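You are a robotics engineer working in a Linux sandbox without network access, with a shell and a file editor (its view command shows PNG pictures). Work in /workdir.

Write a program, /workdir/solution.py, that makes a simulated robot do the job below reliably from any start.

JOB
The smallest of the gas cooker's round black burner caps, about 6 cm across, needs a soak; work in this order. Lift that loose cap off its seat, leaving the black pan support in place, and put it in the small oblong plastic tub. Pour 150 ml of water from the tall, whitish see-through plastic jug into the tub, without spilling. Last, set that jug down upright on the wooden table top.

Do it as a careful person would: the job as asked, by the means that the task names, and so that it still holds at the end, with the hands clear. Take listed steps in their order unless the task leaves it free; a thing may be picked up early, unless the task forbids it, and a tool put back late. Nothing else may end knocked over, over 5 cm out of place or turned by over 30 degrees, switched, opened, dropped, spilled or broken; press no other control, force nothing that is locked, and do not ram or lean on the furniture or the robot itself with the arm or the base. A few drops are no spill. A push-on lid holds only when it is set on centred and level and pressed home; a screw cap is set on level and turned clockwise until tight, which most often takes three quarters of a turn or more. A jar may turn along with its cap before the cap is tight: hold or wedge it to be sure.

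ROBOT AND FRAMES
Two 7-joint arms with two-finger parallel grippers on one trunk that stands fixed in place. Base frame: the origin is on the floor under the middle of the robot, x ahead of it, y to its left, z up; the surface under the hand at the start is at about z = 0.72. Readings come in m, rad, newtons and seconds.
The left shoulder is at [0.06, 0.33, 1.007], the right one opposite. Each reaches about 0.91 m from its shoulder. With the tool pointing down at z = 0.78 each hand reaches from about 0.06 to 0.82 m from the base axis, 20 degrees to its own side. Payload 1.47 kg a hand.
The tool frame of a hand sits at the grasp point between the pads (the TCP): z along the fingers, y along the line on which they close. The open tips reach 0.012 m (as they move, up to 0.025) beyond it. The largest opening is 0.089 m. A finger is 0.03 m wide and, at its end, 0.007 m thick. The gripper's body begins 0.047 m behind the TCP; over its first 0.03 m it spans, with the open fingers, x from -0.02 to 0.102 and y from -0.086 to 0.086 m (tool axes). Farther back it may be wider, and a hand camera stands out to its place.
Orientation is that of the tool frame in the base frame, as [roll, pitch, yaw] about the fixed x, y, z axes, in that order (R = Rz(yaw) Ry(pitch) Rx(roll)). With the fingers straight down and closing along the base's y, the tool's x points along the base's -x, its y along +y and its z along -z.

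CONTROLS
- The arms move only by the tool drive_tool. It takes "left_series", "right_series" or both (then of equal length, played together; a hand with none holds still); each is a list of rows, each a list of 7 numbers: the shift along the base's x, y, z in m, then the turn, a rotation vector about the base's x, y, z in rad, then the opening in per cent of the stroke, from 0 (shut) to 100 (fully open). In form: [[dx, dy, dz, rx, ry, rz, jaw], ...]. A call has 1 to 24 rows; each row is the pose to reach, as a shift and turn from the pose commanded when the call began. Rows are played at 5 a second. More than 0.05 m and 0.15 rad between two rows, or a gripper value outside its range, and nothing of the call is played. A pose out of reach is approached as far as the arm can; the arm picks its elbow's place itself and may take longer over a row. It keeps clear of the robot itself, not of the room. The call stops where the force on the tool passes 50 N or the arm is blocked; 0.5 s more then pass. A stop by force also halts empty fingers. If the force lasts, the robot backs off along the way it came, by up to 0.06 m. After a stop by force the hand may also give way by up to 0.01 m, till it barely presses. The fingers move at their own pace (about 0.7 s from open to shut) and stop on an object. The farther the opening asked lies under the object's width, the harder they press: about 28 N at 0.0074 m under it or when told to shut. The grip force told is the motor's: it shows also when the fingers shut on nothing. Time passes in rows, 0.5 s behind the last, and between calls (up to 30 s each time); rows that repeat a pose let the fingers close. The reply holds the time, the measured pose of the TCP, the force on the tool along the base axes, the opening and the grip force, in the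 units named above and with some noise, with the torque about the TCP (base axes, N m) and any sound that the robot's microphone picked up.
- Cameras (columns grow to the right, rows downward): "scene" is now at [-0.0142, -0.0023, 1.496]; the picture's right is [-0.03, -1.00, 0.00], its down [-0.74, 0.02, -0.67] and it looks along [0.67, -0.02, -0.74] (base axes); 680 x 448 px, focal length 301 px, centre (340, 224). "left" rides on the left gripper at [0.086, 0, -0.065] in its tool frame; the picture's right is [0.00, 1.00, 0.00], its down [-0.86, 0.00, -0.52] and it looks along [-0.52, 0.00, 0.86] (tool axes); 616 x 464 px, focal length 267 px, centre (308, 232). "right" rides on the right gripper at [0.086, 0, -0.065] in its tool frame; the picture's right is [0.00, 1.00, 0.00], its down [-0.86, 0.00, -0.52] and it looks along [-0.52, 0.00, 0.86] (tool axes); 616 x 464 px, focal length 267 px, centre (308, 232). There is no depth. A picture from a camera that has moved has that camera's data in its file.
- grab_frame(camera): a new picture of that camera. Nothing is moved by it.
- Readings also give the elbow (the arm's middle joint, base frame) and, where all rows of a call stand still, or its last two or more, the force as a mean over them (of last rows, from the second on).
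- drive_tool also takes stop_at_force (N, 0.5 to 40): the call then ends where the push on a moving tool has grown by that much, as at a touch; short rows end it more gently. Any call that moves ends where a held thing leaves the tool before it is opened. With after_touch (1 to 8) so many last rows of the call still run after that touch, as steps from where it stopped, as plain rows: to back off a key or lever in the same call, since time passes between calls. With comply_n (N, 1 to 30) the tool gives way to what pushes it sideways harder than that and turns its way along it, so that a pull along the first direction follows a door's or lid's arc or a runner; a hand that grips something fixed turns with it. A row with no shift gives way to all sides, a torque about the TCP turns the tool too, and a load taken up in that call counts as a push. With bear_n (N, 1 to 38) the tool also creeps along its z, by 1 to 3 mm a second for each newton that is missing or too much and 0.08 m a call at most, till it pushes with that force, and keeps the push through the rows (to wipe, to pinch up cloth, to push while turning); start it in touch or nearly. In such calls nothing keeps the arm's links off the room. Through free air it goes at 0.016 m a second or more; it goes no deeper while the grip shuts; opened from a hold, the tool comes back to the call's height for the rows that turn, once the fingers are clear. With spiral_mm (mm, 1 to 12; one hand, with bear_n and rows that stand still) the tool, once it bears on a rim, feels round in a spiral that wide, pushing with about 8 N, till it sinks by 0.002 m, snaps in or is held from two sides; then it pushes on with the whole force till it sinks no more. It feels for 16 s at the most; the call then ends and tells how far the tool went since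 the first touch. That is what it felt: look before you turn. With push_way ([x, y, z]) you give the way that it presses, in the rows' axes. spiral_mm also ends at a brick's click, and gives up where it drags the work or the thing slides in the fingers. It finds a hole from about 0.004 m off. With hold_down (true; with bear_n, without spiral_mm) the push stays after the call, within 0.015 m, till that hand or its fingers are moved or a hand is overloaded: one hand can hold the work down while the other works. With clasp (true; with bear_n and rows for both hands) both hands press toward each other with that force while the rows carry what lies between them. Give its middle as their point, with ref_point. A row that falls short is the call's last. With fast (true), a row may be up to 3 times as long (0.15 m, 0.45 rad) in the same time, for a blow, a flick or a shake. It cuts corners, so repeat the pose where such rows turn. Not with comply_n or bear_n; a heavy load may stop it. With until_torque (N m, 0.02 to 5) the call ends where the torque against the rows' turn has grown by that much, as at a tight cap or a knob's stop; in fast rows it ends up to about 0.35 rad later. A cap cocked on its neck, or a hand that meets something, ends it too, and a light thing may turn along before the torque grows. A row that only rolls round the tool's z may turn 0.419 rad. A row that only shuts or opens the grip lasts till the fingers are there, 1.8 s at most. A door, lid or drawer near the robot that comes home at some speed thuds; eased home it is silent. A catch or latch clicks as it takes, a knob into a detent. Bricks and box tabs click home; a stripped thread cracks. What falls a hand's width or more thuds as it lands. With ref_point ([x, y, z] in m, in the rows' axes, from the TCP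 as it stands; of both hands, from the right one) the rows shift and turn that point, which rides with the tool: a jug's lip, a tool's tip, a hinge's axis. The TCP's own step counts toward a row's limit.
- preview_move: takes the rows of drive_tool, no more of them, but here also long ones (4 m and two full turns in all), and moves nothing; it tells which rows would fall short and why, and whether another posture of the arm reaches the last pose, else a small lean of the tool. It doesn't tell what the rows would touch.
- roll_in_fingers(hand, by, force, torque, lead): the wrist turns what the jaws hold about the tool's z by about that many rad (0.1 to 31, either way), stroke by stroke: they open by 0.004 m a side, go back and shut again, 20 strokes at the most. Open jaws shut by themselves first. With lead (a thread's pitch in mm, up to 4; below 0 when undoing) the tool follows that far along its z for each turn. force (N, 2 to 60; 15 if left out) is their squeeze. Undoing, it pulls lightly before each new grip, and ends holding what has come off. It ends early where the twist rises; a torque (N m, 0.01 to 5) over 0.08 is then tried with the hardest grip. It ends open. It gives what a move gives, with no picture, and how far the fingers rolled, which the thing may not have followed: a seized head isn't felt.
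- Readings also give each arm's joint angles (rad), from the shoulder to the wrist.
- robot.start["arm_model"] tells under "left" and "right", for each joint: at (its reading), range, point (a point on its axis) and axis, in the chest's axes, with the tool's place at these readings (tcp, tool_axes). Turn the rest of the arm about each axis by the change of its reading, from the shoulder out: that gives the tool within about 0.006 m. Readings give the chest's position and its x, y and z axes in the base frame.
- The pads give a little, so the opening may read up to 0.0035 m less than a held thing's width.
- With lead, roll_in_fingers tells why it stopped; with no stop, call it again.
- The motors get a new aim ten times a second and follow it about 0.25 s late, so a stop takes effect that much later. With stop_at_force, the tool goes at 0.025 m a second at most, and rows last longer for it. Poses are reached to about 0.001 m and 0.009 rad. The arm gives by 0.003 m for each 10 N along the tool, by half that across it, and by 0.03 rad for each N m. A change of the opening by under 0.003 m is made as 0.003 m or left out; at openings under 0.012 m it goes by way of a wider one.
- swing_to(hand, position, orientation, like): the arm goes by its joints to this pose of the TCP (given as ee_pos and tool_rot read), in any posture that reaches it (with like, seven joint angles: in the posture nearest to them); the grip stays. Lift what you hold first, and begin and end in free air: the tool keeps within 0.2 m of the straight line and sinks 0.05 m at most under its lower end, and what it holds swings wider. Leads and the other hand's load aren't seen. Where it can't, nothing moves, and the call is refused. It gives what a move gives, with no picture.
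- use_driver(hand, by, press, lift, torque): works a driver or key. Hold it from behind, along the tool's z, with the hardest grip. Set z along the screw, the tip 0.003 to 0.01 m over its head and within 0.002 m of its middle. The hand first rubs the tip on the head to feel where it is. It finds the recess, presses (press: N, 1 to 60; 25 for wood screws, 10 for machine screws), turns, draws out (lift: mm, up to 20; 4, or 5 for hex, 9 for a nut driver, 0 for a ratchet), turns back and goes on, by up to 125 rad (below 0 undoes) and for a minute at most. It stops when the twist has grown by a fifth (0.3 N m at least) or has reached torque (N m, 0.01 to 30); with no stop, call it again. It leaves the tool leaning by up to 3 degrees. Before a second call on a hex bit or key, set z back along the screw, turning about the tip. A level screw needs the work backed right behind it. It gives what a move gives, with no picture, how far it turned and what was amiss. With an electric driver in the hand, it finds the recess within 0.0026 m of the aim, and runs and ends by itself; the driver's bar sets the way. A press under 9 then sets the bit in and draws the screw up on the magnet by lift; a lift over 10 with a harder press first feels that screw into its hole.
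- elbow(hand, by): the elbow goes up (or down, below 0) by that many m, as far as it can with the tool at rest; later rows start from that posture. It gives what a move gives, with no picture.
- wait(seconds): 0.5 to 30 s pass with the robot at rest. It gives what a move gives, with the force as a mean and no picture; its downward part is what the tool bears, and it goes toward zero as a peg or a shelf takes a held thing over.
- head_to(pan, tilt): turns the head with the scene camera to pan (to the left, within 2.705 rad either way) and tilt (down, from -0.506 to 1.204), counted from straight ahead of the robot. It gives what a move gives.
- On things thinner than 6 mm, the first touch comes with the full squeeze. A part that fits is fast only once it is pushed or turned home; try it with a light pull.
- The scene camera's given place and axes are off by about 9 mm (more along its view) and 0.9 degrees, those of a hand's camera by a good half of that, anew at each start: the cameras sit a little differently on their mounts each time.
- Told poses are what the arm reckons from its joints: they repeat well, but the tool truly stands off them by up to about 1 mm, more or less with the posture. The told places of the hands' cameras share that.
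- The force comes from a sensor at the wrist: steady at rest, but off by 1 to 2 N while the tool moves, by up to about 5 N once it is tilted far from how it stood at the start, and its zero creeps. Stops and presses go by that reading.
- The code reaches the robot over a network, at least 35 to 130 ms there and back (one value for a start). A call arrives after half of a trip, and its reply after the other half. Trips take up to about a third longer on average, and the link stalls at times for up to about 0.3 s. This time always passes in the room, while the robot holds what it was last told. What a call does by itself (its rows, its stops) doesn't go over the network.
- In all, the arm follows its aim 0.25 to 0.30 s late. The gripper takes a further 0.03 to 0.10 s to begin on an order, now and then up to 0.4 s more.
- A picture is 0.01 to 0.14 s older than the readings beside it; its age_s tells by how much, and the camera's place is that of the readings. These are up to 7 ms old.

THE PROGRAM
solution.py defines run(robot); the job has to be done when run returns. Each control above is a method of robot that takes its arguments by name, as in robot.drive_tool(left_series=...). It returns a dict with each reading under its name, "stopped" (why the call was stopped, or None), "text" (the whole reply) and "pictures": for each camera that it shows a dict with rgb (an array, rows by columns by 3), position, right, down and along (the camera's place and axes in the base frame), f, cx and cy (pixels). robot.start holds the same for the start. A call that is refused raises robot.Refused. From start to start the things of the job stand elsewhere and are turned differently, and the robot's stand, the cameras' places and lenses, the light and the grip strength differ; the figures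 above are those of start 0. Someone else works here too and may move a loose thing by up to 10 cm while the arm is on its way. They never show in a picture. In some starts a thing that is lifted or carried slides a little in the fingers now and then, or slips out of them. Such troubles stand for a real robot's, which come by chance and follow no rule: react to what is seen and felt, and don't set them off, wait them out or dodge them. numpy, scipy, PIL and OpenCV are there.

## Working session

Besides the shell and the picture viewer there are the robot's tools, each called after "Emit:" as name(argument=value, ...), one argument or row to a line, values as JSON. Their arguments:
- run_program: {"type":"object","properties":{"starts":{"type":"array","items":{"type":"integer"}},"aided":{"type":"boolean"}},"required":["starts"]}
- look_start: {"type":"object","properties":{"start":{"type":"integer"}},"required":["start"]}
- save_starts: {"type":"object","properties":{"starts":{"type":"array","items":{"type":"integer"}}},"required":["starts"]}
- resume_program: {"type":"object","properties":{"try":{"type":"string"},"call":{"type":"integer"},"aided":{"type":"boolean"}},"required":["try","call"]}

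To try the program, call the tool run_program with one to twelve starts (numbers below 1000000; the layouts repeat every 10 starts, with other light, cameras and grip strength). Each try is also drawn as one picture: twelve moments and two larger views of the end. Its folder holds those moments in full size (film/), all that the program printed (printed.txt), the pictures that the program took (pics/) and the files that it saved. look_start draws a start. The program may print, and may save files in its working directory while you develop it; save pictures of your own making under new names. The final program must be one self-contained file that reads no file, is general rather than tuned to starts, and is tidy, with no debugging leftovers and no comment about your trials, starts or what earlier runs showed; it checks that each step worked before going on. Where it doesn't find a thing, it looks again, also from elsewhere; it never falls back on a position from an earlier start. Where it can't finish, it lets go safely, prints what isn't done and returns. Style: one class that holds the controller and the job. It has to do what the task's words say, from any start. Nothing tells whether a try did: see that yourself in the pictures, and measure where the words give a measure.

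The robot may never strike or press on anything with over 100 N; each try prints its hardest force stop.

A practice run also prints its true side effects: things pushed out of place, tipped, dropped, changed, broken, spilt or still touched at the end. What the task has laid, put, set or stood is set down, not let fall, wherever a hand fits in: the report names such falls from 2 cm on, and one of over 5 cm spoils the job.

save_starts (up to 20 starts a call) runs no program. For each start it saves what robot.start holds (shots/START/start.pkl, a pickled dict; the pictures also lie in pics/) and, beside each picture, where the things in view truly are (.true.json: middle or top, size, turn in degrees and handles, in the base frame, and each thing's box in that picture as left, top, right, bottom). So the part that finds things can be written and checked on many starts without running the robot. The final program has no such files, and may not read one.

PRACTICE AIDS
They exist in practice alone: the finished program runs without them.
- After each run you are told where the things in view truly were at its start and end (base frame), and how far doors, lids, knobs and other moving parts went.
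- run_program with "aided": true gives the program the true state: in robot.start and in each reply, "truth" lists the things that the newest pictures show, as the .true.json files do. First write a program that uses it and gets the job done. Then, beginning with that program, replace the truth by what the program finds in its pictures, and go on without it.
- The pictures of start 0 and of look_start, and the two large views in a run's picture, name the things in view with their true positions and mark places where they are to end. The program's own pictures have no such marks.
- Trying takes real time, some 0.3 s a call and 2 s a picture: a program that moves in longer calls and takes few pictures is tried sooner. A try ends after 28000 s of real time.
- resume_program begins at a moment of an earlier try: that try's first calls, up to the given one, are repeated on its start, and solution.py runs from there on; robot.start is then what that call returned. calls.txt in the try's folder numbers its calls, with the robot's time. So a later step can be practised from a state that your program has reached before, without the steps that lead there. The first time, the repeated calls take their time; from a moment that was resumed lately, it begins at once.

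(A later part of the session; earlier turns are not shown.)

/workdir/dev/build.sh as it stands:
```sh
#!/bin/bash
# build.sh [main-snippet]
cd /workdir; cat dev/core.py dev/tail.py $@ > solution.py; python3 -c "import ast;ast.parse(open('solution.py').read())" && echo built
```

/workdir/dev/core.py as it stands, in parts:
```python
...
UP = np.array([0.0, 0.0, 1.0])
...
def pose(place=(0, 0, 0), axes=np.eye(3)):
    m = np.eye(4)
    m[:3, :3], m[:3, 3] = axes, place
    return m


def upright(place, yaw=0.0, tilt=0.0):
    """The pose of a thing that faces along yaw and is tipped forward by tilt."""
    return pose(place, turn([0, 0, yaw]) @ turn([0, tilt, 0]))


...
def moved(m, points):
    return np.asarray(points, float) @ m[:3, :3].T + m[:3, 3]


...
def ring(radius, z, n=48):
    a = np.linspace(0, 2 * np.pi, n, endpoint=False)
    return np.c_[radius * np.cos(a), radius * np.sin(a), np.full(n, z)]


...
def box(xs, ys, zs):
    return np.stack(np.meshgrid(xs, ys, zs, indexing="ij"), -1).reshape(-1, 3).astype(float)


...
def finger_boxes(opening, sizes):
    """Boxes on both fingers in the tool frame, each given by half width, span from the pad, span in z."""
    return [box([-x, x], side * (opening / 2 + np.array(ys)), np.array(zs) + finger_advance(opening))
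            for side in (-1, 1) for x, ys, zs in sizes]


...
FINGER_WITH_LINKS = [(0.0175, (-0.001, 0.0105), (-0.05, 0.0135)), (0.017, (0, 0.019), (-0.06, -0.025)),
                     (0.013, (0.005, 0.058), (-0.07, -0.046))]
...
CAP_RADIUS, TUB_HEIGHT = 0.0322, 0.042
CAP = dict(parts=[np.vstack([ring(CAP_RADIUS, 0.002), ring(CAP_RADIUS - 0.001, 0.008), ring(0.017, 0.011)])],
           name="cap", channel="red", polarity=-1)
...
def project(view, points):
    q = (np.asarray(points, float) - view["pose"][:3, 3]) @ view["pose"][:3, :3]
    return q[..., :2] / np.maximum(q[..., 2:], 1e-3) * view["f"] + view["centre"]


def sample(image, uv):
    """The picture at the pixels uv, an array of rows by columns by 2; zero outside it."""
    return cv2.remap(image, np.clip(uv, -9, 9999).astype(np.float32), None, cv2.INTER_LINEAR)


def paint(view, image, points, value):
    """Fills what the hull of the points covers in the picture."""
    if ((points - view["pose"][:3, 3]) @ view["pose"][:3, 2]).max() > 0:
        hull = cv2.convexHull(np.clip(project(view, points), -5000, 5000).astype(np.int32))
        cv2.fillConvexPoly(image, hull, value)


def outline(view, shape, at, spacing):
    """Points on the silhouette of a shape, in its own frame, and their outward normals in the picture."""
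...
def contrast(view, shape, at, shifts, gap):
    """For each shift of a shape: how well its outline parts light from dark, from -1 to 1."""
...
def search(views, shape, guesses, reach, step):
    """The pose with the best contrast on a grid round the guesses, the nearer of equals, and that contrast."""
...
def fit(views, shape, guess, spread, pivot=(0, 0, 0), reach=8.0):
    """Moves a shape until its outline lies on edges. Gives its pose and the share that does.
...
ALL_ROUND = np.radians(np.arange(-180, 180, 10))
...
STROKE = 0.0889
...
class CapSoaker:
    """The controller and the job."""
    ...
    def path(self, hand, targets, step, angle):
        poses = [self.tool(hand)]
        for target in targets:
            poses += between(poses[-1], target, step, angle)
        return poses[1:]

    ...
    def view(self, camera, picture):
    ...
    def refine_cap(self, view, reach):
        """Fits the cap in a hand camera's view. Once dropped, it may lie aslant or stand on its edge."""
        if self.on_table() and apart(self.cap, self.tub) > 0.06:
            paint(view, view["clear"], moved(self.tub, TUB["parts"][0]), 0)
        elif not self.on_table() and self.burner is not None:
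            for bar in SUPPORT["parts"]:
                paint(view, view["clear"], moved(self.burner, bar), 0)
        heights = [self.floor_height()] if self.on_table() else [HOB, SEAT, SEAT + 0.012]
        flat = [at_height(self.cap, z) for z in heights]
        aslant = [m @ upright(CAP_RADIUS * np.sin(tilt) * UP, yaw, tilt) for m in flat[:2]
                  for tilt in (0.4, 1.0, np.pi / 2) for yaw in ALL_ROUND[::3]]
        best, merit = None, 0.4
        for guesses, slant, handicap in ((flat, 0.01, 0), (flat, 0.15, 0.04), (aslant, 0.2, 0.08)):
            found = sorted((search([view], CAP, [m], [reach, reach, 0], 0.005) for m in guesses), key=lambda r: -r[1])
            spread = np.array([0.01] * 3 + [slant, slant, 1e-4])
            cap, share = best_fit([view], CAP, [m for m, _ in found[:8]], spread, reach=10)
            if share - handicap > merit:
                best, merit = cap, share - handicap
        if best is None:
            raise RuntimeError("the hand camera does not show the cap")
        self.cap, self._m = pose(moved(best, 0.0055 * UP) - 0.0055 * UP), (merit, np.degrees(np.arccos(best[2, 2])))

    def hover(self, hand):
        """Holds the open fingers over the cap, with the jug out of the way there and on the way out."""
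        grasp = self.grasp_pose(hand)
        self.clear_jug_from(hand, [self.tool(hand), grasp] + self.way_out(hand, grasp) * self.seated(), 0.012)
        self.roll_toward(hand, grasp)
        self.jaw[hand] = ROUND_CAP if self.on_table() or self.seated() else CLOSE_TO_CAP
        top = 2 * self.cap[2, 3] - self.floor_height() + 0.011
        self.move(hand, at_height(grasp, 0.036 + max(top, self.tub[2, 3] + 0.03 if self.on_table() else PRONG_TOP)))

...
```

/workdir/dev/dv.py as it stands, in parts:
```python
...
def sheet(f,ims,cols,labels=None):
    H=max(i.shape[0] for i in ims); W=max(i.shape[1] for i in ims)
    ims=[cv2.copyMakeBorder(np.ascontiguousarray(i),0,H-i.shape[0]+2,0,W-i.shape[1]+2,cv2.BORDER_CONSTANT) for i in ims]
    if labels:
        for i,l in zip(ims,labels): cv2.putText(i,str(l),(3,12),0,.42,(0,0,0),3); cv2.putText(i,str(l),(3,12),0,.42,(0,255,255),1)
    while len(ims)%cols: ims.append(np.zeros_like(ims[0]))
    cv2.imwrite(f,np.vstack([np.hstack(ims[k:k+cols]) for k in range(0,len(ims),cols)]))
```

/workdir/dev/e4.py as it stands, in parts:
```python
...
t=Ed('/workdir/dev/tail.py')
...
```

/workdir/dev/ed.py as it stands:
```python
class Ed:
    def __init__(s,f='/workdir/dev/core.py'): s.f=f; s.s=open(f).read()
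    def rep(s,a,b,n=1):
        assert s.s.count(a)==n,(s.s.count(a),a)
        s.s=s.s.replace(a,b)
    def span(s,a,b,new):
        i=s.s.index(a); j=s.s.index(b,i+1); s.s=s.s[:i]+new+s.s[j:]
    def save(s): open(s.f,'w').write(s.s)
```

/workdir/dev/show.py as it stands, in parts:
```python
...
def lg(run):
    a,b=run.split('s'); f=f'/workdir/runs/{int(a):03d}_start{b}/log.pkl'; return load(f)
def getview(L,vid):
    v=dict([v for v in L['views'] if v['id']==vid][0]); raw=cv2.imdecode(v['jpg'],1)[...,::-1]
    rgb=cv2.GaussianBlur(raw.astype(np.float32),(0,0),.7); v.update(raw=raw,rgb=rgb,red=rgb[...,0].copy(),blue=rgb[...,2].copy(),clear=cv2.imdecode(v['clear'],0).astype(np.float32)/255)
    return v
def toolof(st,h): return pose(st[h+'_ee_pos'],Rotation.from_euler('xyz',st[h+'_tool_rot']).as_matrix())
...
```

```bash
cd /workdir && time python3 dev/t_ref.py 012 011
```

```text
011_start10 23_right [0.    0.    0.005] 0 [ 1.2 -1.4  3.3] [0.77 4.62] 0.2s
011_start18 23_right [0.    0.    0.005] 0 [ 0.6 -1.1  3.5] [0.81 3.96] 0.2s
011_start18 44_right [-0.04  -0.052 -0.014] 180 [-0.5 -0.7  0.7] [1.   0.12] 0.5s
011_start18 46_right [-0.04  -0.052 -0.014] 180 [ 0.  -0.5  0.6] [1.   0.29] 0.2s
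011_start18 54_right [-0.046 -0.05  -0.014] 180 [-0.4 -0.5  1.1] [0.99 0.25] 0.2s
011_start18 68_right [-0.046 -0.05  -0.014] 180 [0.2 0.4 0. ] [1.  0.2] 0.5s
011_start18 70_right [-0.046 -0.05  -0.014] 180 [-0.4 -0.4  1.3] [0.96 2.36] 0.2s
012_start20 46_right [-0.006  0.002  0.009] 6 [ 0.8 -0.5  1.4] [0.82 4.1 ] 0.5s
012_start20 72_right [-0.006  0.002  0.009] 6 [ 1.  -1.9  2.1] [0.88 0.17] 0.5s
012_start20 75_right [-0.006  0.002  0.009] 6 [0.8 0.1 1.2] [0.93 5.16] 0.2s
012_start20 97_right [-0.055  0.042 -0.014] 180 [0.9 0.2 2.4] [0.89 5.34] 0.5s
012_start20 99_right [-0.055  0.042 -0.014] 180 [0.1 0.1 0.1] [0.96 3.18] 0.2s
012_start20 107_right [-0.051  0.053 -0.014] 180 [ 0.8 -0.7  0.1] [0.96 3.3 ] 0.2s
012_start20 127_right [-0.336  0.041 -0.1  ] 0 [0.1 1.3 3. ] [1.   0.03] 0.3s
012_start20 129_right [-0.336  0.041 -0.1  ] 0 [0.2 2.1 2.6] [1.   0.02] 0.1s
012_start20 139_right [-0.336  0.041 -0.1  ] 0 [0.2 1.  3.3] [1.   0.03] 0.3s
012_start20 141_right [-0.336  0.041 -0.1  ] 0 [0.3 2.4 2.7] [1.   0.01] 0.1s
012_start20 151_right [-0.336  0.041 -0.1  ] 0 [0.1 1.1 3. ] [1.   0.03] 0.2s
012_start20 153_right [-0.336  0.041 -0.1  ] 0 [0.4 2.6 2.8] [1.   0.02] 0.1s
012_start21 47_right [-0.264  0.03  -0.1  ] 180 [-1.4  0.5 -0.6] [0.96 2.51] 0.2s
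012_start21 49_right [-0.264  0.03  -0.1  ] 180 [-0.8  0.4 -0.5] [0.96 2.4 ] 0.1s
012_start22 62_right [-0.08   0.019  0.017] 19 [0.6 1.4 1.4] [ 0.87 19.56] 0.4s
012_start22 64_right [-0.08   0.019  0.017] 19 [-0.1  1.2  0.8] [ 0.84 19.54] 0.2s
012_start22 71_right [-0.061  0.024 -0.014] 0 [-0.2  0.7  0.4] [0.93 0.61] 0.2s
012_start22 73_right [-0.061  0.024 -0.014] 0 [0.9 0.9 2.5] [0.83 3.83] 0.2s
012_start22 81_right [-0.069  0.048 -0.014] 0 [-0.   1.3  2.5] [0.8  3.78] 0.2s
012_start22 89_right [-0.053  0.054 -0.014] 0 [-2.   0.5 -0.9] [0.88 0.32] 0.2s
012_start22 113_right [0.003 0.005 0.009] 6 [ 0.1 -0.   0.8] [0.88 7.1 ] 0.5s
012_start22 116_right [0.003 0.005 0.009] 6 [-0.  -0.2  0.5] [0.8  6.43] 0.2s
012_start22 149_left [-0.414 -0.111 -0.1  ] 180 [-0.3 -0.1 -2.4] [1.   0.42] 0.2s
012_start22 152_left [-0.414 -0.111 -0.1  ] 180 [ 0.2 -0.2 -0.6] [0.89 2.65] 0.1s
012_start22 171_left [-0.414 -0.111 -0.1  ] 180 [-0.1  0.  -2.4] [1.   0.42] 0.2s
012_start22 174_left [-0.414 -0.111 -0.1  ] 180 [ 0.5 -0.4 -0.4] [0.92 2.73] 0.1s
012_start25 23_right [0.    0.    0.005] 0 [ 0.8 -0.9  3.7] [0.79 4.26] 0.2s
012_start25 46_right [ 0.001 -0.004  0.008] 5 [0.  0.6 1.6] [0.91 5.95] 0.4s
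012_start25 48_right [ 0.001 -0.004  0.008] 5 [ 0.5 -0.1  2.1] [0.88 6.86] 0.2s
012_start25 93_right [-0.049  0.032  0.013] 90 [-10.   10.6 -32. ] [0.41 0.04] 0.4s
012_start25 109_right [-0.049  0.032  0.013] 90 [  18.5 -125.3   12.5] [ 0.71 58.41] 0.4s
012_start25 125_right [-0.049  0.032  0.013] 90 [ -5.6  10.7 -10.6] [ 0.67 34.79] 0.5s
012_start28 70_right [ 0.019 -0.054 -0.006] 22 [ 0.7 -0.4  1.4] [ 0.87 24.43] 0.5s
012_start28 72_right [ 0.019 -0.054 -0.006] 22 [ 0.8 -0.2  1.5] [ 0.84 22.56] 0.2s
012_start28 91_right [ 0.023 -0.058 -0.014] 0 [1.  1.1 1.1] [0.7  0.03] 0.5s
012_start28 93_right [ 0.023 -0.058 -0.014] 0 [-0.8  0.  -0.9] [0.86 0.14] 0.2s
012_start28 111_right [ 0.046 -0.061 -0.014] 0 [0.1 0.8 2.2] [0.68 0.09] 0.5s
012_start28 113_right [ 0.046 -0.061 -0.014] 0 [-1.   0.2 -0.8] [0.86 0.24] 0.2s
real	0m20.837s
user	0m20.600s
sys	0m0.332s
```

```bash
cd /workdir && python3 dev/show.py dev/m.png 3 1 12s25:93,109,125 && cat dev/show.py | head -50
```

```text
# show.py out cols scale run:viewid[:crop] ... ; draws the fitted outlines on logged views
from dv import *; import core; from core import *
_C={}
def load(run):
    if run not in _C: _C[run]=pickle.load(open(glob.glob(f'/workdir/runs/{run}*/log.pkl')[0] if '/' not in run else run,'rb'))
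    return _C[run]
def lg(run):
    a,b=run.split('s'); f=f'/workdir/runs/{int(a):03d}_start{b}/log.pkl'; return load(f)
def getview(L,vid):
    v=dict([v for v in L['views'] if v['id']==vid][0]); raw=cv2.imdecode(v['jpg'],1)[...,::-1]
    rgb=cv2.GaussianBlur(raw.astype(np.float32),(0,0),.7); v.update(raw=raw,rgb=rgb,red=rgb[...,0].copy(),blue=rgb[...,2].copy(),clear=cv2.imdecode(v['clear'],0).astype(np.float32)/255)
    return v
def toolof(st,h): return pose(st[h+'_ee_pos'],Rotation.from_euler('xyz',st[h+'_tool_rot']).as_matrix())
SH=dict(cap=CAP,tub=TUB,jug=JUG)
def overlay(L,vid,sc=1,crop=False):
    v=getview(L,vid); im=cv2.resize(np.ascontiguousarray(v['raw'][...,::-1]),None,fx=sc,fy=sc,interpolation=cv2.INTER_CUBIC if sc>1 else cv2.INTER_AREA)
    m=cv2.resize(v['clear'],im.shape[1::-1],interpolation=cv2.INTER_NEAREST).astype(np.uint8)
    cv2.drawContours(im,cv2.findContours(m,cv2.RETR_LIST,cv2.CHAIN_APPROX_NONE)[0],-1,(255,0,255),1)
    for e in L['events']:
        if e[0]=='fit' and vid in e[2]:
            sh=SH.get(e[1]); vv=v
            if sh is None:
                h=v['camera']; sh=dict(parts=finger_boxes(min(v['state'][h+'_opening'],STROKE),FINGER)); vv=dict(v,pose=np.linalg.inv(toolof(v['state'],h))@v['pose'])
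            p,n=outline(vv,sh,e[3][0],5/sc)
            for q in (project(vv,moved(e[3][0],p))+.5)*sc-.5:
                if abs(q).max()<5000: cv2.circle(im,tuple(int(x*8) for x in q),7,(0,255,0),-1,cv2.LINE_AA,3)
        if e[0]=='water' and vid==e[1] and e[3] is not None:
            jug=e[2]; lv=np.arange(.004,.17,.0001); l=np.interp(e[3],[water(tilt_of(jug),0,x) for x in lv],lv)
            a=np.linspace(0,2*np.pi,60); up=jug[2,:3]; z=l-(jug_radius(l)-.0043)*(up[0]*np.cos(a)+up[1]*np.sin(a))/up[2]; r=jug_radius(z)-.0043
            for q in (project(v,moved(jug,np.c_[r*np.cos(a),r*np.sin(a),z]))+.5)*sc-.5: cv2.circle(im,tuple(int(x*8) for x in q),7,(0,0,255),-1,cv2.LINE_AA,3)
    return im
if __name__=='__main__':
    out,cols,sc=sys.argv[1],int(sys.argv[2]),float(sys.argv[3]); ims=[];labs=[]
    for a in sys.argv[4:]:
        run,ids=a.split(':'); L=lg(run); al=[v['id'] for v in L['views']]
        for k in ids.split(','):
            if '-' in k: lo,hi=map(int,k.split('-')); sel=[i for i in al if lo<=int(i.split('_')[0])<=hi]
            elif k in('left','right','scene'): sel=[i for i in al if i.endswith(k)]
            elif k=='water': sel=[e[1] for e in L['events'] if e[0]=='water']
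            else: sel=[i for i in al if i.split('_')[0]==k]
            for i in sel: ims.append(overlay(L,i,sc)); labs.append(run+' '+i)
    sheet(out,ims,cols,labs)
```

View /workdir/dev/m.png

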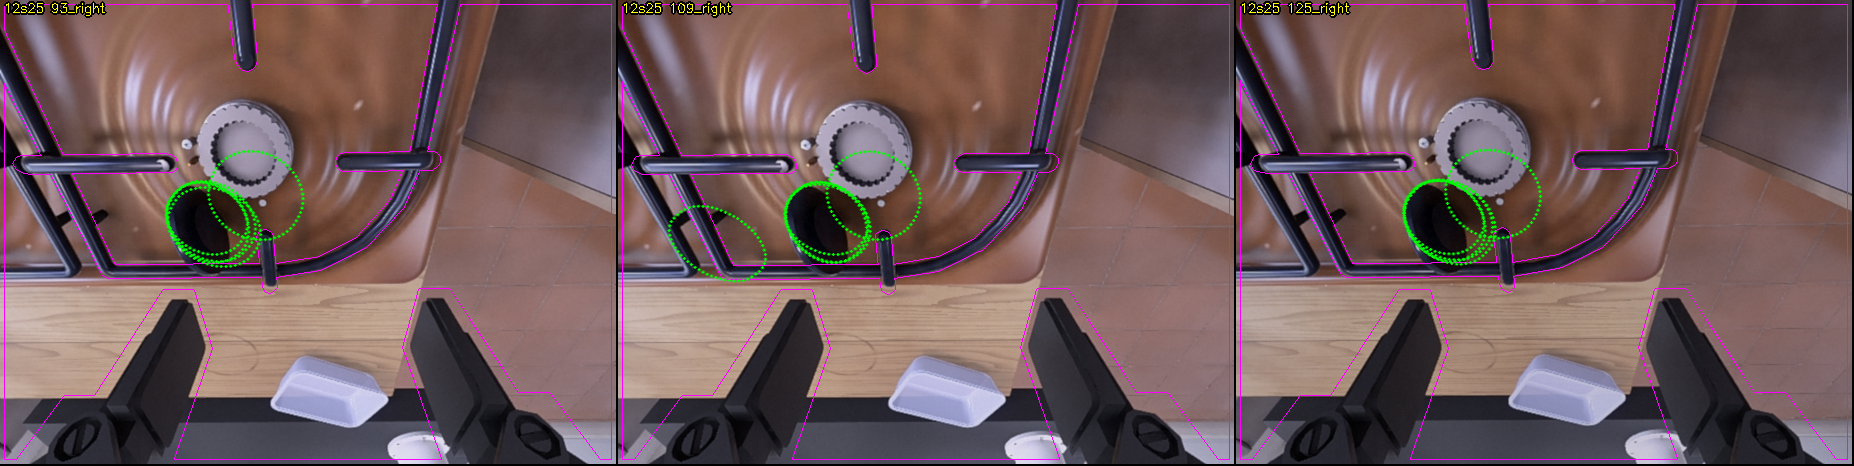

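```bash
cd /workdir && cat > dev/e7.py <<'EOF'
import sys; sys.path.insert(0,'/workdir/dev')
from ed import *
e=Ed()
e.span('''        aslant = [m @ upright(CAP_RADIUS''','''    def hover(self''','''        cases = [(flat, 0.01, 0), (flat, 0.15, 0.04)]
        for bases, tilt in ((flat[:2], 0.4), (flat[:1], 0.9), (flat[:1], np.pi / 2)):
            lying = [upright(CAP_RADIUS * np.sin(tilt) * UP, yaw, tilt) for yaw in ALL_ROUND[::2]]
            cases.append(([base @ m for base in bases for m in lying], 0.2, 0.08))
        best, merit = None, 0.4
        for guesses, slant, handicap in cases:
            found = sorted((search([view], CAP, [m], [reach, reach, 0], 0.005) for m in guesses), key=lambda r: -r[1])
            for near, _ in found[:4]:
                cap, share = fit([view], CAP, near, np.array([0.01] * 3 + [slant, slant, 1e-4]), reach=10)
                score = share * min(contrast(view, CAP, cap, np.zeros((1, 3)), 0.002)[0] / 0.6, 1) - handicap
                if score > merit:
                    best, merit = cap, score
        if best is None:
            raise RuntimeError("the hand camera does not show the cap")
        self.cap, self._m = pose(moved(best, 0.0055 * UP) - 0.0055 * UP), (merit, np.degrees(np.arccos(best[2, 2])))

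''')
e.save()
EOF
python3 dev/e7.py && time python3 dev/t_ref.py 012 011
```

```text
011_start10 23_right [0.    0.    0.005] 0 [ 1.2 -1.4  3.3] [0.77 4.62] 0.2s
011_start18 23_right [0.    0.    0.005] 0 [ 0.6 -1.1  3.5] [0.81 3.96] 0.2s
011_start18 44_right [-0.04  -0.052 -0.014] 180 [-0.5 -0.7  0.7] [1.   0.12] 0.5s
011_start18 46_right [-0.04  -0.052 -0.014] 180 [ 0.  -0.5  0.6] [1.   0.29] 0.2s
011_start18 54_right [-0.046 -0.05  -0.014] 180 [-0.4 -0.5  1.1] [0.99 0.25] 0.2s
011_start18 68_right [-0.046 -0.05  -0.014] 180 [0.2 0.4 0. ] [1.  0.2] 0.6s
011_start18 70_right [-0.046 -0.05  -0.014] 180 [-0.4 -0.4  1.3] [0.96 2.36] 0.2s
012_start20 46_right [-0.006  0.002  0.009] 6 [ 1.  -1.5  2.4] [0.78 0.22] 0.6s
012_start20 72_right [-0.006  0.002  0.009] 6 [ 1.  -1.9  2.1] [0.88 0.17] 0.6s
012_start20 75_right [-0.006  0.002  0.009] 6 [0.8 0.1 1.2] [0.93 5.16] 0.2s
012_start20 97_right [-0.055  0.042 -0.014] 180 [0.9 0.2 2.4] [0.89 5.34] 0.6s
012_start20 99_right [-0.055  0.042 -0.014] 180 [0.1 0.1 0.1] [0.96 3.18] 0.2s
012_start20 107_right [-0.051  0.053 -0.014] 180 [ 0.8 -0.7  0.1] [0.96 3.3 ] 0.2s
012_start20 127_right [-0.336  0.041 -0.1  ] 0 [0.1 1.3 3. ] [1.   0.03] 0.4s
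012_start20 129_right [-0.336  0.041 -0.1  ] 0 [0.2 2.1 2.6] [0.68 0.02] 0.2s
012_start20 139_right [-0.336  0.041 -0.1  ] 0 [0.2 1.  3.3] [1.   0.03] 0.4s
012_start20 141_right [-0.336  0.041 -0.1  ] 0 [0.3 2.4 2.7] [0.68 0.01] 0.2s
012_start20 151_right [-0.336  0.041 -0.1  ] 0 [0.1 1.1 3. ] [1.   0.03] 0.3s
012_start20 153_right [-0.336  0.041 -0.1  ] 0 [0.4 2.6 2.8] [0.68 0.02] 0.2s
012_start21 47_right [-0.264  0.03  -0.1  ] 180 [-1.4  0.5 -0.6] [0.96 2.51] 0.3s
012_start21 49_right [-0.264  0.03  -0.1  ] 180 [-0.8  0.4 -0.5] [0.96 2.4 ] 0.2s
012_start22 62_right [-0.08   0.019  0.017] 19 [0.5 1.4 1.3] [ 0.87 19.6 ] 0.5s
012_start22 64_right [-0.08   0.019  0.017] 19 [-0.1  1.2  0.8] [ 0.82 19.43] 0.2s
012_start22 71_right [-0.061  0.024 -0.014] 0 [-0.2  0.7  0.4] [0.93 0.61] 0.2s
012_start22 73_right [-0.061  0.024 -0.014] 0 [0.9 0.9 2.5] [0.83 3.83] 0.2s
012_start22 81_right [-0.069  0.048 -0.014] 0 [-0.   1.3  2.5] [0.8  3.78] 0.2s
012_start22 89_right [-0.053  0.054 -0.014] 0 [-2.   0.5 -0.9] [0.88 0.32] 0.2s
012_start22 113_right [0.003 0.005 0.009] 6 [ 0.1 -0.   0.8] [0.88 7.1 ] 0.5s
012_start22 116_right [0.003 0.005 0.009] 6 [ 5.8 -5.  -1.2] [  0.7  107.03] 0.2s
012_start22 149_left [-0.414 -0.111 -0.1  ] 180 [-0.3 -0.1 -2.4] [1.   0.42] 0.3s
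012_start22 152_left [-0.414 -0.111 -0.1  ] 180 [ 0.2 -0.2 -0.6] [0.89 2.65] 0.2s
012_start22 171_left [-0.414 -0.111 -0.1  ] 180 [-0.1  0.  -2.4] [1.   0.42] 0.4s
012_start22 174_left [-0.414 -0.111 -0.1  ] 180 [ 0.5 -0.4 -0.4] [0.92 2.73] 0.2s
012_start25 23_right [0.    0.    0.005] 0 [ 0.8 -0.9  3.7] [0.77 4.26] 0.2s
012_start25 46_right [ 0.001 -0.004  0.008] 5 [0.  0.6 1.6] [0.91 5.95] 0.5s
012_start25 48_right [ 0.001 -0.004  0.008] 5 [ 0.5 -0.1  2.1] [0.88 6.86] 0.2s
012_start25 93_right [-0.049  0.032  0.013] 90 [-1.7  2.7 -1.9] [ 0.78 88.87] 0.5s
012_start25 109_right [-0.049  0.032  0.013] 90 [-1.2  6.1  1. ] [ 0.77 37.72] 0.5s
012_start25 125_right [-0.049  0.032  0.013] 90 [-1.8  3.  -2.4] [ 0.79 88.9 ] 0.4s
012_start28 70_right [ 0.019 -0.054 -0.006] 22 [ 0.7 -0.4  1.5] [ 0.86 24.58] 0.5s
012_start28 72_right [ 0.019 -0.054 -0.006] 22 [ 0.8 -0.2  1.5] [ 0.84 22.56] 0.2s
012_start28 91_right [ 0.023 -0.058 -0.014] 0 [-102.1    8.5   26.5] [ 0.69 42.65] 0.5s
012_start28 93_right [ 0.023 -0.058 -0.014] 0 [-0.8  0.  -0.9] [0.86 0.14] 0.2s
012_start28 111_right [ 0.046 -0.061 -0.014] 0 [ 4.6 -3.8 13.3] [ 0.63 26.79] 0.5s
012_start28 113_right [ 0.046 -0.061 -0.014] 0 [-1.   0.2 -0.8] [0.86 0.24] 0.2s
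real	0m23.615s
user	0m23.549s
sys	0m0.268s
```

```bash
cd /workdir && cat > dev/t_ref2.py <<'EOF'
import sys; sys.path.insert(0,'/workdir/dev')
from show import *
import core
ims=[];labs=[]
for a in sys.argv[1:]:
    run,ids=a.split(':'); L=lg(run)
    for k in ids.split(','):
        n,name,pk=[x for x in L['snaps'] if x[0]==int(k) and x[1]=='refine_cap'][0]
        vid=[v['id'] for v in L['views'] if v['id'].split('_')[0]==k and v['camera']!='scene'][0]
        v=getview(L,vid); s=CapSoaker.__new__(CapSoaker); s.__dict__.update(pickle.loads(pk))
        v['clear']=np.zeros_like(v['clear']); v['clear'][4:-4,4:-4]=1; h=v['camera']; tool=toolof(v['state'],h)
        for part in finger_boxes(min(v['state'][h+'_opening'],STROKE),FINGER_WITH_LINKS)+[box([0,.03],[-.09,.09],[-.047])]: paint(v,v['clear'],moved(tool,part),0)
        res=[]; f0=core.fit
        def f(*a,**k):
            r=f0(*a,**k); res.append(r); return r
        core.fit=f
        try: s.refine_cap(v,0.11 if v['pose'][2,3]-s.cap[2,3]>.15 else .05)
        except RuntimeError: pass
        core.fit=f0
        im=np.ascontiguousarray(v['raw'][...,::-1]); t=v['truth']['small burner cap']
        cv2.drawContours(im,cv2.findContours(v['clear'].astype(np.uint8),cv2.RETR_LIST,cv2.CHAIN_APPROX_NONE)[0],-1,(255,0,255),1)
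        res.sort(key=lambda r:-r[1])
        for r,c in zip(res[:4],[(0,255,0),(0,255,255),(255,255,0),(0,0,255)]):
            p,nn=outline(v,CAP,r[0],4)
            for q in project(v,moved(r[0],p)): cv2.circle(im,tuple(int(x) for x in q),1,c,-1)
        print(run,k,t['centre'],t['tilt'])
        for r in res[:8]: print('   ',((moved(r[0],0.0055*UP)-t['centre'])*1000).round(1),'tilt %.0f share %.2f contrast %.2f'%(np.degrees(np.arccos(r[0][2,2])),r[1],contrast(v,CAP,r[0],np.zeros((1,3)),0.002)[0]))
        ims.append(im); labs.append(run+' '+k)
sheet('dev/m.png',ims,3,labs)
EOF
python3 dev/t_ref2.py 12s28:91,111 12s22:116 12s25:109 12s20:129,46
```

```text
12s28 91 [0.724, -0.12, 0.811] 0
    [-102.1    8.5   26.5] tilt 43 share 0.77 contrast 0.60
    [0.6 1.  2.5] tilt 5 share 0.74 contrast 0.38
    [1.  1.1 1.1] tilt 0 share 0.70 contrast 0.40
    [ 0.8 -3.7  7.8] tilt 24 share 0.70 contrast 0.58
    [ 0.8 -3.8  7.7] tilt 24 share 0.70 contrast 0.57
    [ 4.8 -2.5  7.6] tilt 26 share 0.69 contrast 0.57
    [-88.1 -18.   29.9] tilt 49 share 0.68 contrast 0.66
    [-61.6 -32.7  37.8] tilt 91 share 0.67 contrast 0.62
12s28 111 [0.747, -0.123, 0.811] 0
    [-113.1  -19.6   23.3] tilt 52 share 0.80 contrast 0.51
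    [ 4.6 -3.8 13.3] tilt 27 share 0.71 contrast 0.66
    [-0.3  0.7  2.7] tilt 4 share 0.69 contrast 0.48
    [0.1 0.8 2.2] tilt 0 share 0.68 contrast 0.46
    [-124.4    2.4   19.2] tilt 66 share 0.67 contrast 0.53
    [ 4.5 -3.8 12.8] tilt 26 share 0.67 contrast 0.66
    [ 0.1 -5.9 13.1] tilt 29 share 0.64 contrast 0.67
    [-91.3 -33.6  28.9] tilt 50 share 0.62 contrast 0.50
12s22 116 [0.704, -0.007, 0.834] 6
    [ 5.8 -5.  -1.2] tilt 107 share 0.78 contrast 0.87
    [ 0.3 -3.5  1.6] tilt 12 share 0.75 contrast 0.91
    [ 6.7 -5.8 -2.4] tilt 72 share 0.75 contrast 0.92
    [ 0.3 -3.6  1.7] tilt 12 share 0.73 contrast 0.90
    [ 0.4 -3.5  1.6] tilt 12 share 0.73 contrast 0.90
    [ 0.4 -3.6  1.8] tilt 12 share 0.73 contrast 0.90
    [ 2.8 -6.8  4.2] tilt 15 share 0.70 contrast 0.48
    [ 8.7 -7.7 -0.5] tilt 68 share 0.67 contrast 0.52
12s25 109 [0.652, -0.03, 0.838] 90
    [-1.2  6.1  1. ] tilt 38 share 0.85 contrast 0.65
    [-1.1  1.1 -2.2] tilt 91 share 0.82 contrast 0.64
    [ -5.1  10.2 -10.1] tilt 36 share 0.78 contrast 0.75
    [  -2.2 -122.2   -1.6] tilt 58 share 0.78 contrast 0.38
    [-10.5  12.9  -1.3] tilt 50 share 0.48 contrast 0.38
    [ -7.    6.2 -24.2] tilt 7 share 0.42 contrast 0.51
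    [-10.2  10.9 -33.6] tilt 0 share 0.41 contrast 0.52
    [ 10.2 -14.2   5.2] tilt 94 share 0.40 contrast 0.53
12s20 129 [0.365, -0.071, 0.725] 0
    [0.2 2.1 2.6] tilt 0 share 1.00 contrast 0.41
    [0.1 1.9 2.5] tilt 0 share 1.00 contrast 0.41
    [0.1 1.5 2.5] tilt 1 share 1.00 contrast 0.41
    [-0.1  1.1  2.2] tilt 2 share 1.00 contrast 0.42
    [0.5 2.6 3.1] tilt 1 share 1.00 contrast 0.41
    [-0.   1.5  2.4] tilt 1 share 1.00 contrast 0.41
    [ 2.7 30.9 22.2] tilt 48 share 0.96 contrast 0.33
    [ 8.7 23.9 20.3] tilt 105 share 0.77 contrast 0.35
12s20 46 [0.695, -0.11, 0.834] 6
    [ 0.8 -0.5  1.4] tilt 4 share 0.86 contrast 0.55
    [ 0.8 -0.7  1.6] tilt 4 share 0.85 contrast 0.55
    [ 1.  -1.5  2.4] tilt 0 share 0.81 contrast 0.57
    [ 0.9 -1.2  2. ] tilt 0 share 0.81 contrast 0.57
    [ 2.4 -3.5  1.1] tilt 59 share 0.67 contrast 0.67
    [ 2.6 -3.2  0.9] tilt 58 share 0.65 contrast 0.68
    [  0.8  -0.4 -14.8] tilt 101 share 0.65 contrast 0.57
    [ 0.9 -0.5  3.6] tilt 13 share 0.64 contrast 0.67
```

View /workdir/dev/m.png

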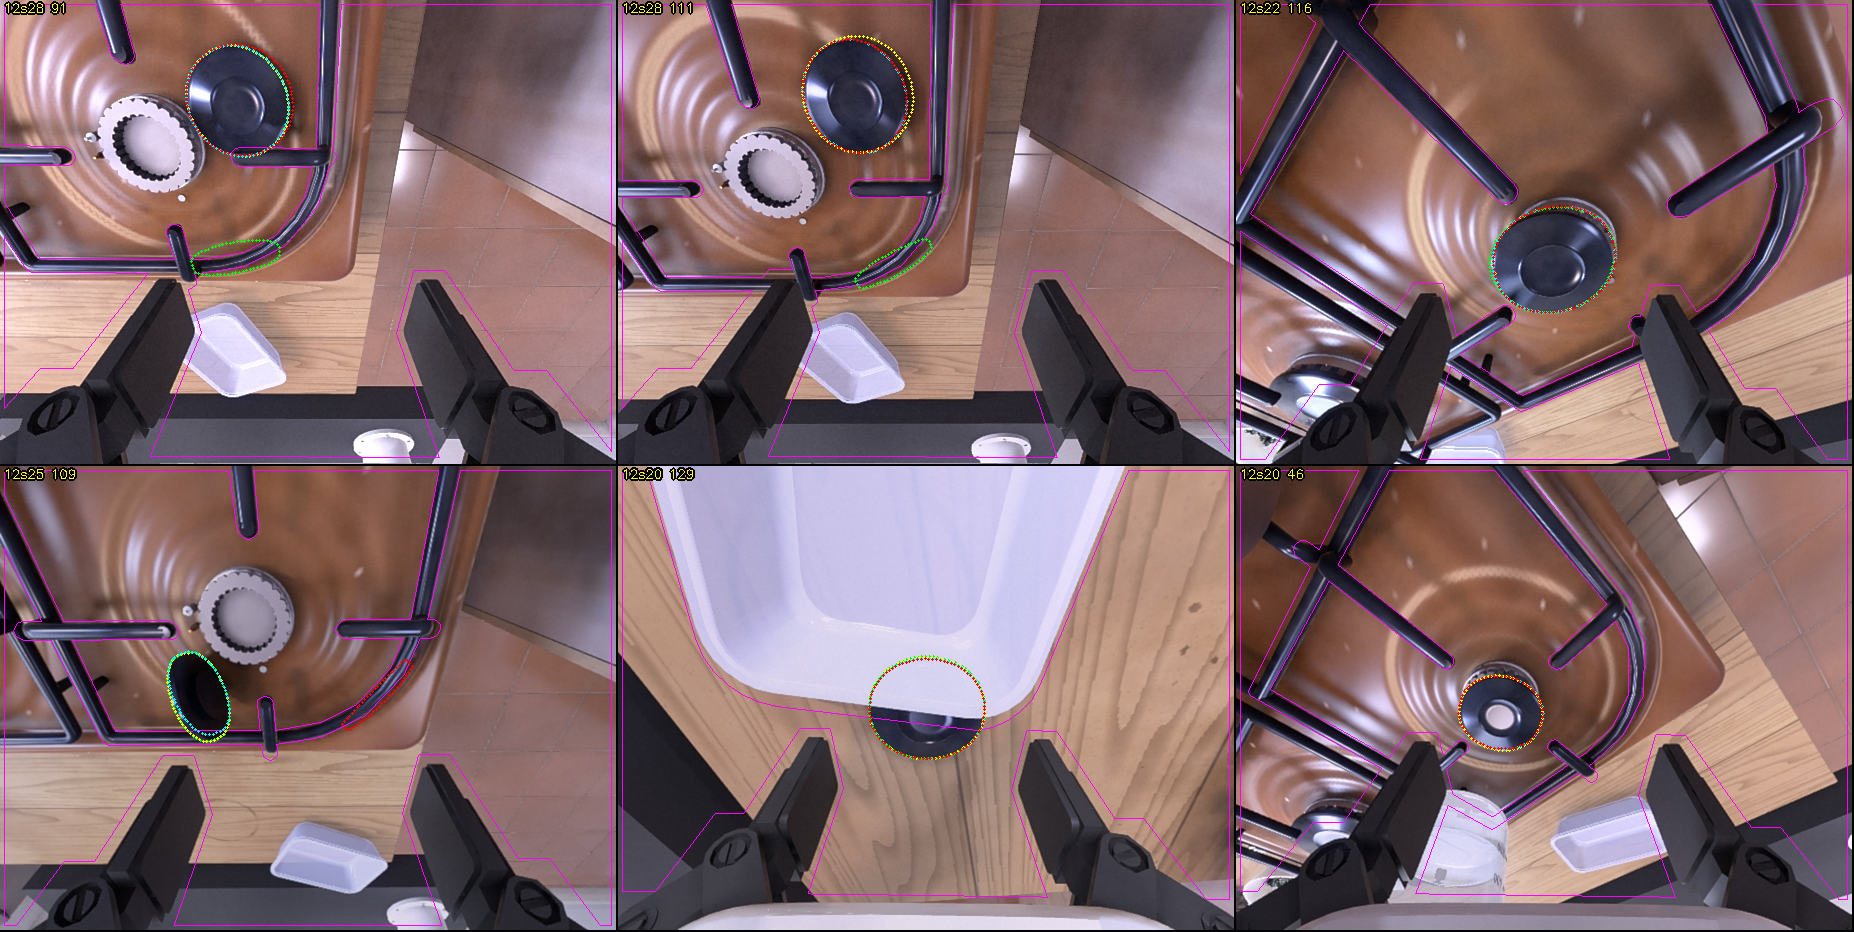

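```bash
cd /workdir && cat > dev/e8.py <<'EOF'
import sys; sys.path.insert(0,'/workdir/dev')
from ed import *
e=Ed()
e.rep('''            cases.append(([base @ m for base in bases for m in lying], 0.2, 0.08))''','''            cases.append(([base @ m for base in bases for m in lying], 0.2, 0.04 + 0.1 * np.sin(tilt)))''')
e.rep('''                score = share * min(contrast(view, CAP, cap, np.zeros((1, 3)), 0.002)[0] / 0.6, 1) - handicap
''','''                face = sample(view["clear"], project(view, moved(cap, ring(0.015, 0.005)))[None]).mean()
                score = share * min(0.5 + face, 1) - handicap
''')
e.rep("for near, _ in found[:4]:","for near, _ in found[:5]:")
e.save()
EOF
python3 dev/e8.py && time python3 dev/t_ref.py 012 011 | awk '{print}' | cut -c1-110
```

```text
011_start10 23_right [0.    0.    0.005] 0 [ 1.2 -1.4  3.3] [0.77 4.62] 0.2s
011_start18 23_right [0.    0.    0.005] 0 [ 0.6 -1.1  3.5] [0.81 3.96] 0.3s
011_start18 44_right [-0.04  -0.052 -0.014] 180 [-0.5 -0.7  0.7] [1.   0.12] 0.5s
011_start18 46_right [-0.04  -0.052 -0.014] 180 [ 0.  -0.5  0.6] [1.   0.29] 0.2s
011_start18 54_right [-0.046 -0.05  -0.014] 180 [-0.4 -0.5  1.1] [0.99 0.25] 0.3s
011_start18 68_right [-0.046 -0.05  -0.014] 180 [0.2 0.4 0. ] [1.  0.2] 0.5s
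011_start18 70_right [-0.046 -0.05  -0.014] 180 [-0.4 -0.4  1.3] [0.96 2.36] 0.2s
012_start20 46_right [-0.006  0.002  0.009] 6 [ 0.8 -0.5  1.4] [0.82 4.1 ] 0.5s
012_start20 72_right [-0.006  0.002  0.009] 6 [ 1.  -1.9  2.1] [0.88 0.17] 0.5s
012_start20 75_right [-0.006  0.002  0.009] 6 [0.8 0.1 1.2] [0.93 5.16] 0.2s
012_start20 97_right [-0.055  0.042 -0.014] 180 [0.9 0.2 2.4] [0.89 5.34] 0.5s
012_start20 99_right [-0.055  0.042 -0.014] 180 [0.1 0.1 0.1] [0.96 3.18] 0.2s
012_start20 107_right [-0.051  0.053 -0.014] 180 [ 0.8 -0.7  0.1] [0.96 3.3 ] 0.2s
012_start20 127_right [-0.336  0.041 -0.1  ] 0 [0.1 1.3 3. ] [1.   0.03] 0.4s
012_start20 129_right [-0.336  0.041 -0.1  ] 0 [0.2 2.1 2.6] [0.83 0.02] 0.2s
012_start20 139_right [-0.336  0.041 -0.1  ] 0 [0.2 1.  3.3] [1.   0.03] 0.3s
012_start20 141_right [-0.336  0.041 -0.1  ] 0 [0.3 2.4 2.7] [0.83 0.01] 0.2s
012_start20 151_right [-0.336  0.041 -0.1  ] 0 [0.1 1.1 3. ] [1.   0.03] 0.4s
012_start20 153_right [-0.336  0.041 -0.1  ] 0 [0.4 2.6 2.8] [0.83 0.02] 0.2s
012_start21 47_right [-0.264  0.03  -0.1  ] 180 [-1.4  0.5 -0.6] [0.96 2.51] 0.3s
012_start21 49_right [-0.264  0.03  -0.1  ] 180 [-0.8  0.4 -0.5] [0.96 2.4 ] 0.2s
012_start22 62_right [-0.08   0.019  0.017] 19 [0.5 1.4 1.3] [ 0.87 19.6 ] 0.4s
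012_start22 64_right [-0.08   0.019  0.017] 19 [-0.1  1.2  0.8] [ 0.83 19.5 ] 0.2s
012_start22 71_right [-0.061  0.024 -0.014] 0 [-0.2  0.7  0.4] [0.93 0.61] 0.2s
012_start22 73_right [-0.061  0.024 -0.014] 0 [0.9 0.9 2.5] [0.83 3.83] 0.2s
012_start22 81_right [-0.069  0.048 -0.014] 0 [-0.   1.3  2.5] [0.8  3.78] 0.2s
012_start22 89_right [-0.053  0.054 -0.014] 0 [-2.   0.5 -0.9] [0.88 0.32] 0.2s
012_start22 113_right [0.003 0.005 0.009] 6 [ 0.1 -0.   0.8] [0.88 7.1 ] 0.4s
012_start22 116_right [0.003 0.005 0.009] 6 [ 0.4 -3.5  1.6] [ 0.69 11.68] 0.2s
012_start22 149_left [-0.414 -0.111 -0.1  ] 180 [-0.3 -0.1 -2.4] [1.   0.42] 0.3s
012_start22 152_left [-0.414 -0.111 -0.1  ] 180 [ 0.2 -0.2 -0.6] [0.89 2.65] 0.2s
012_start22 171_left [-0.414 -0.111 -0.1  ] 180 [-0.1  0.  -2.4] [1.   0.42] 0.3s
012_start22 174_left [-0.414 -0.111 -0.1  ] 180 [ 0.5 -0.4 -0.4] [0.92 2.73] 0.2s
012_start25 23_right [0.    0.    0.005] 0 [ 0.8 -0.9  3.7] [0.79 4.26] 0.2s
012_start25 46_right [ 0.001 -0.004  0.008] 5 [0.  0.6 1.6] [0.91 5.95] 0.4s
012_start25 48_right [ 0.001 -0.004  0.008] 5 [ 0.5 -0.1  2.1] [0.88 6.86] 0.2s
012_start25 93_right [-0.049  0.032  0.013] 90 [-4.8  9.6 -8.4] [ 0.73 35.37] 0.4s
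012_start25 109_right [-0.049  0.032  0.013] 90 [-1.2  6.1  1. ] [ 0.73 37.72] 0.4s
012_start25 125_right [-0.049  0.032  0.013] 90 [-1.7  2.9 -2.2] [ 0.74 88.8 ] 0.4s
012_start28 70_right [ 0.019 -0.054 -0.006] 22 [ 0.7 -0.4  1.5] [ 0.86 24.58] 0.4s
012_start28 72_right [ 0.019 -0.054 -0.006] 22 [ 0.8 -0.2  1.5] [ 0.84 22.56] 0.2s
012_start28 91_right [ 0.023 -0.058 -0.014] 0 [1.  1.1 1.1] [0.7  0.03] 0.5s
012_start28 93_right [ 0.023 -0.058 -0.014] 0 [-0.8  0.  -0.9] [0.86 0.14] 0.3s
012_start28 111_right [ 0.046 -0.061 -0.014] 0 [0.1 0.8 2.2] [0.68 0.09] 0.6s
012_start28 113_right [ 0.046 -0.061 -0.014] 0 [-1.   0.2 -0.8] [0.86 0.24] 0.2s
real	0m22.328s
user	0m22.276s
sys	0m0.220s
```

```bash
cd /workdir && python3 - <<'EOF'
import sys; sys.path.insert(0,'/workdir/dev')
from ed import *
e=Ed()
e.rep("self.cap, self._m = pose(moved(best, 0.0055 * UP) - 0.0055 * UP), (merit, np.degrees(np.arccos(best[2, 2])))","self.cap = pose(moved(best, 0.0055 * UP) - 0.0055 * UP)")
e.save()
EOF
dev/build.sh
```

```text
built
```

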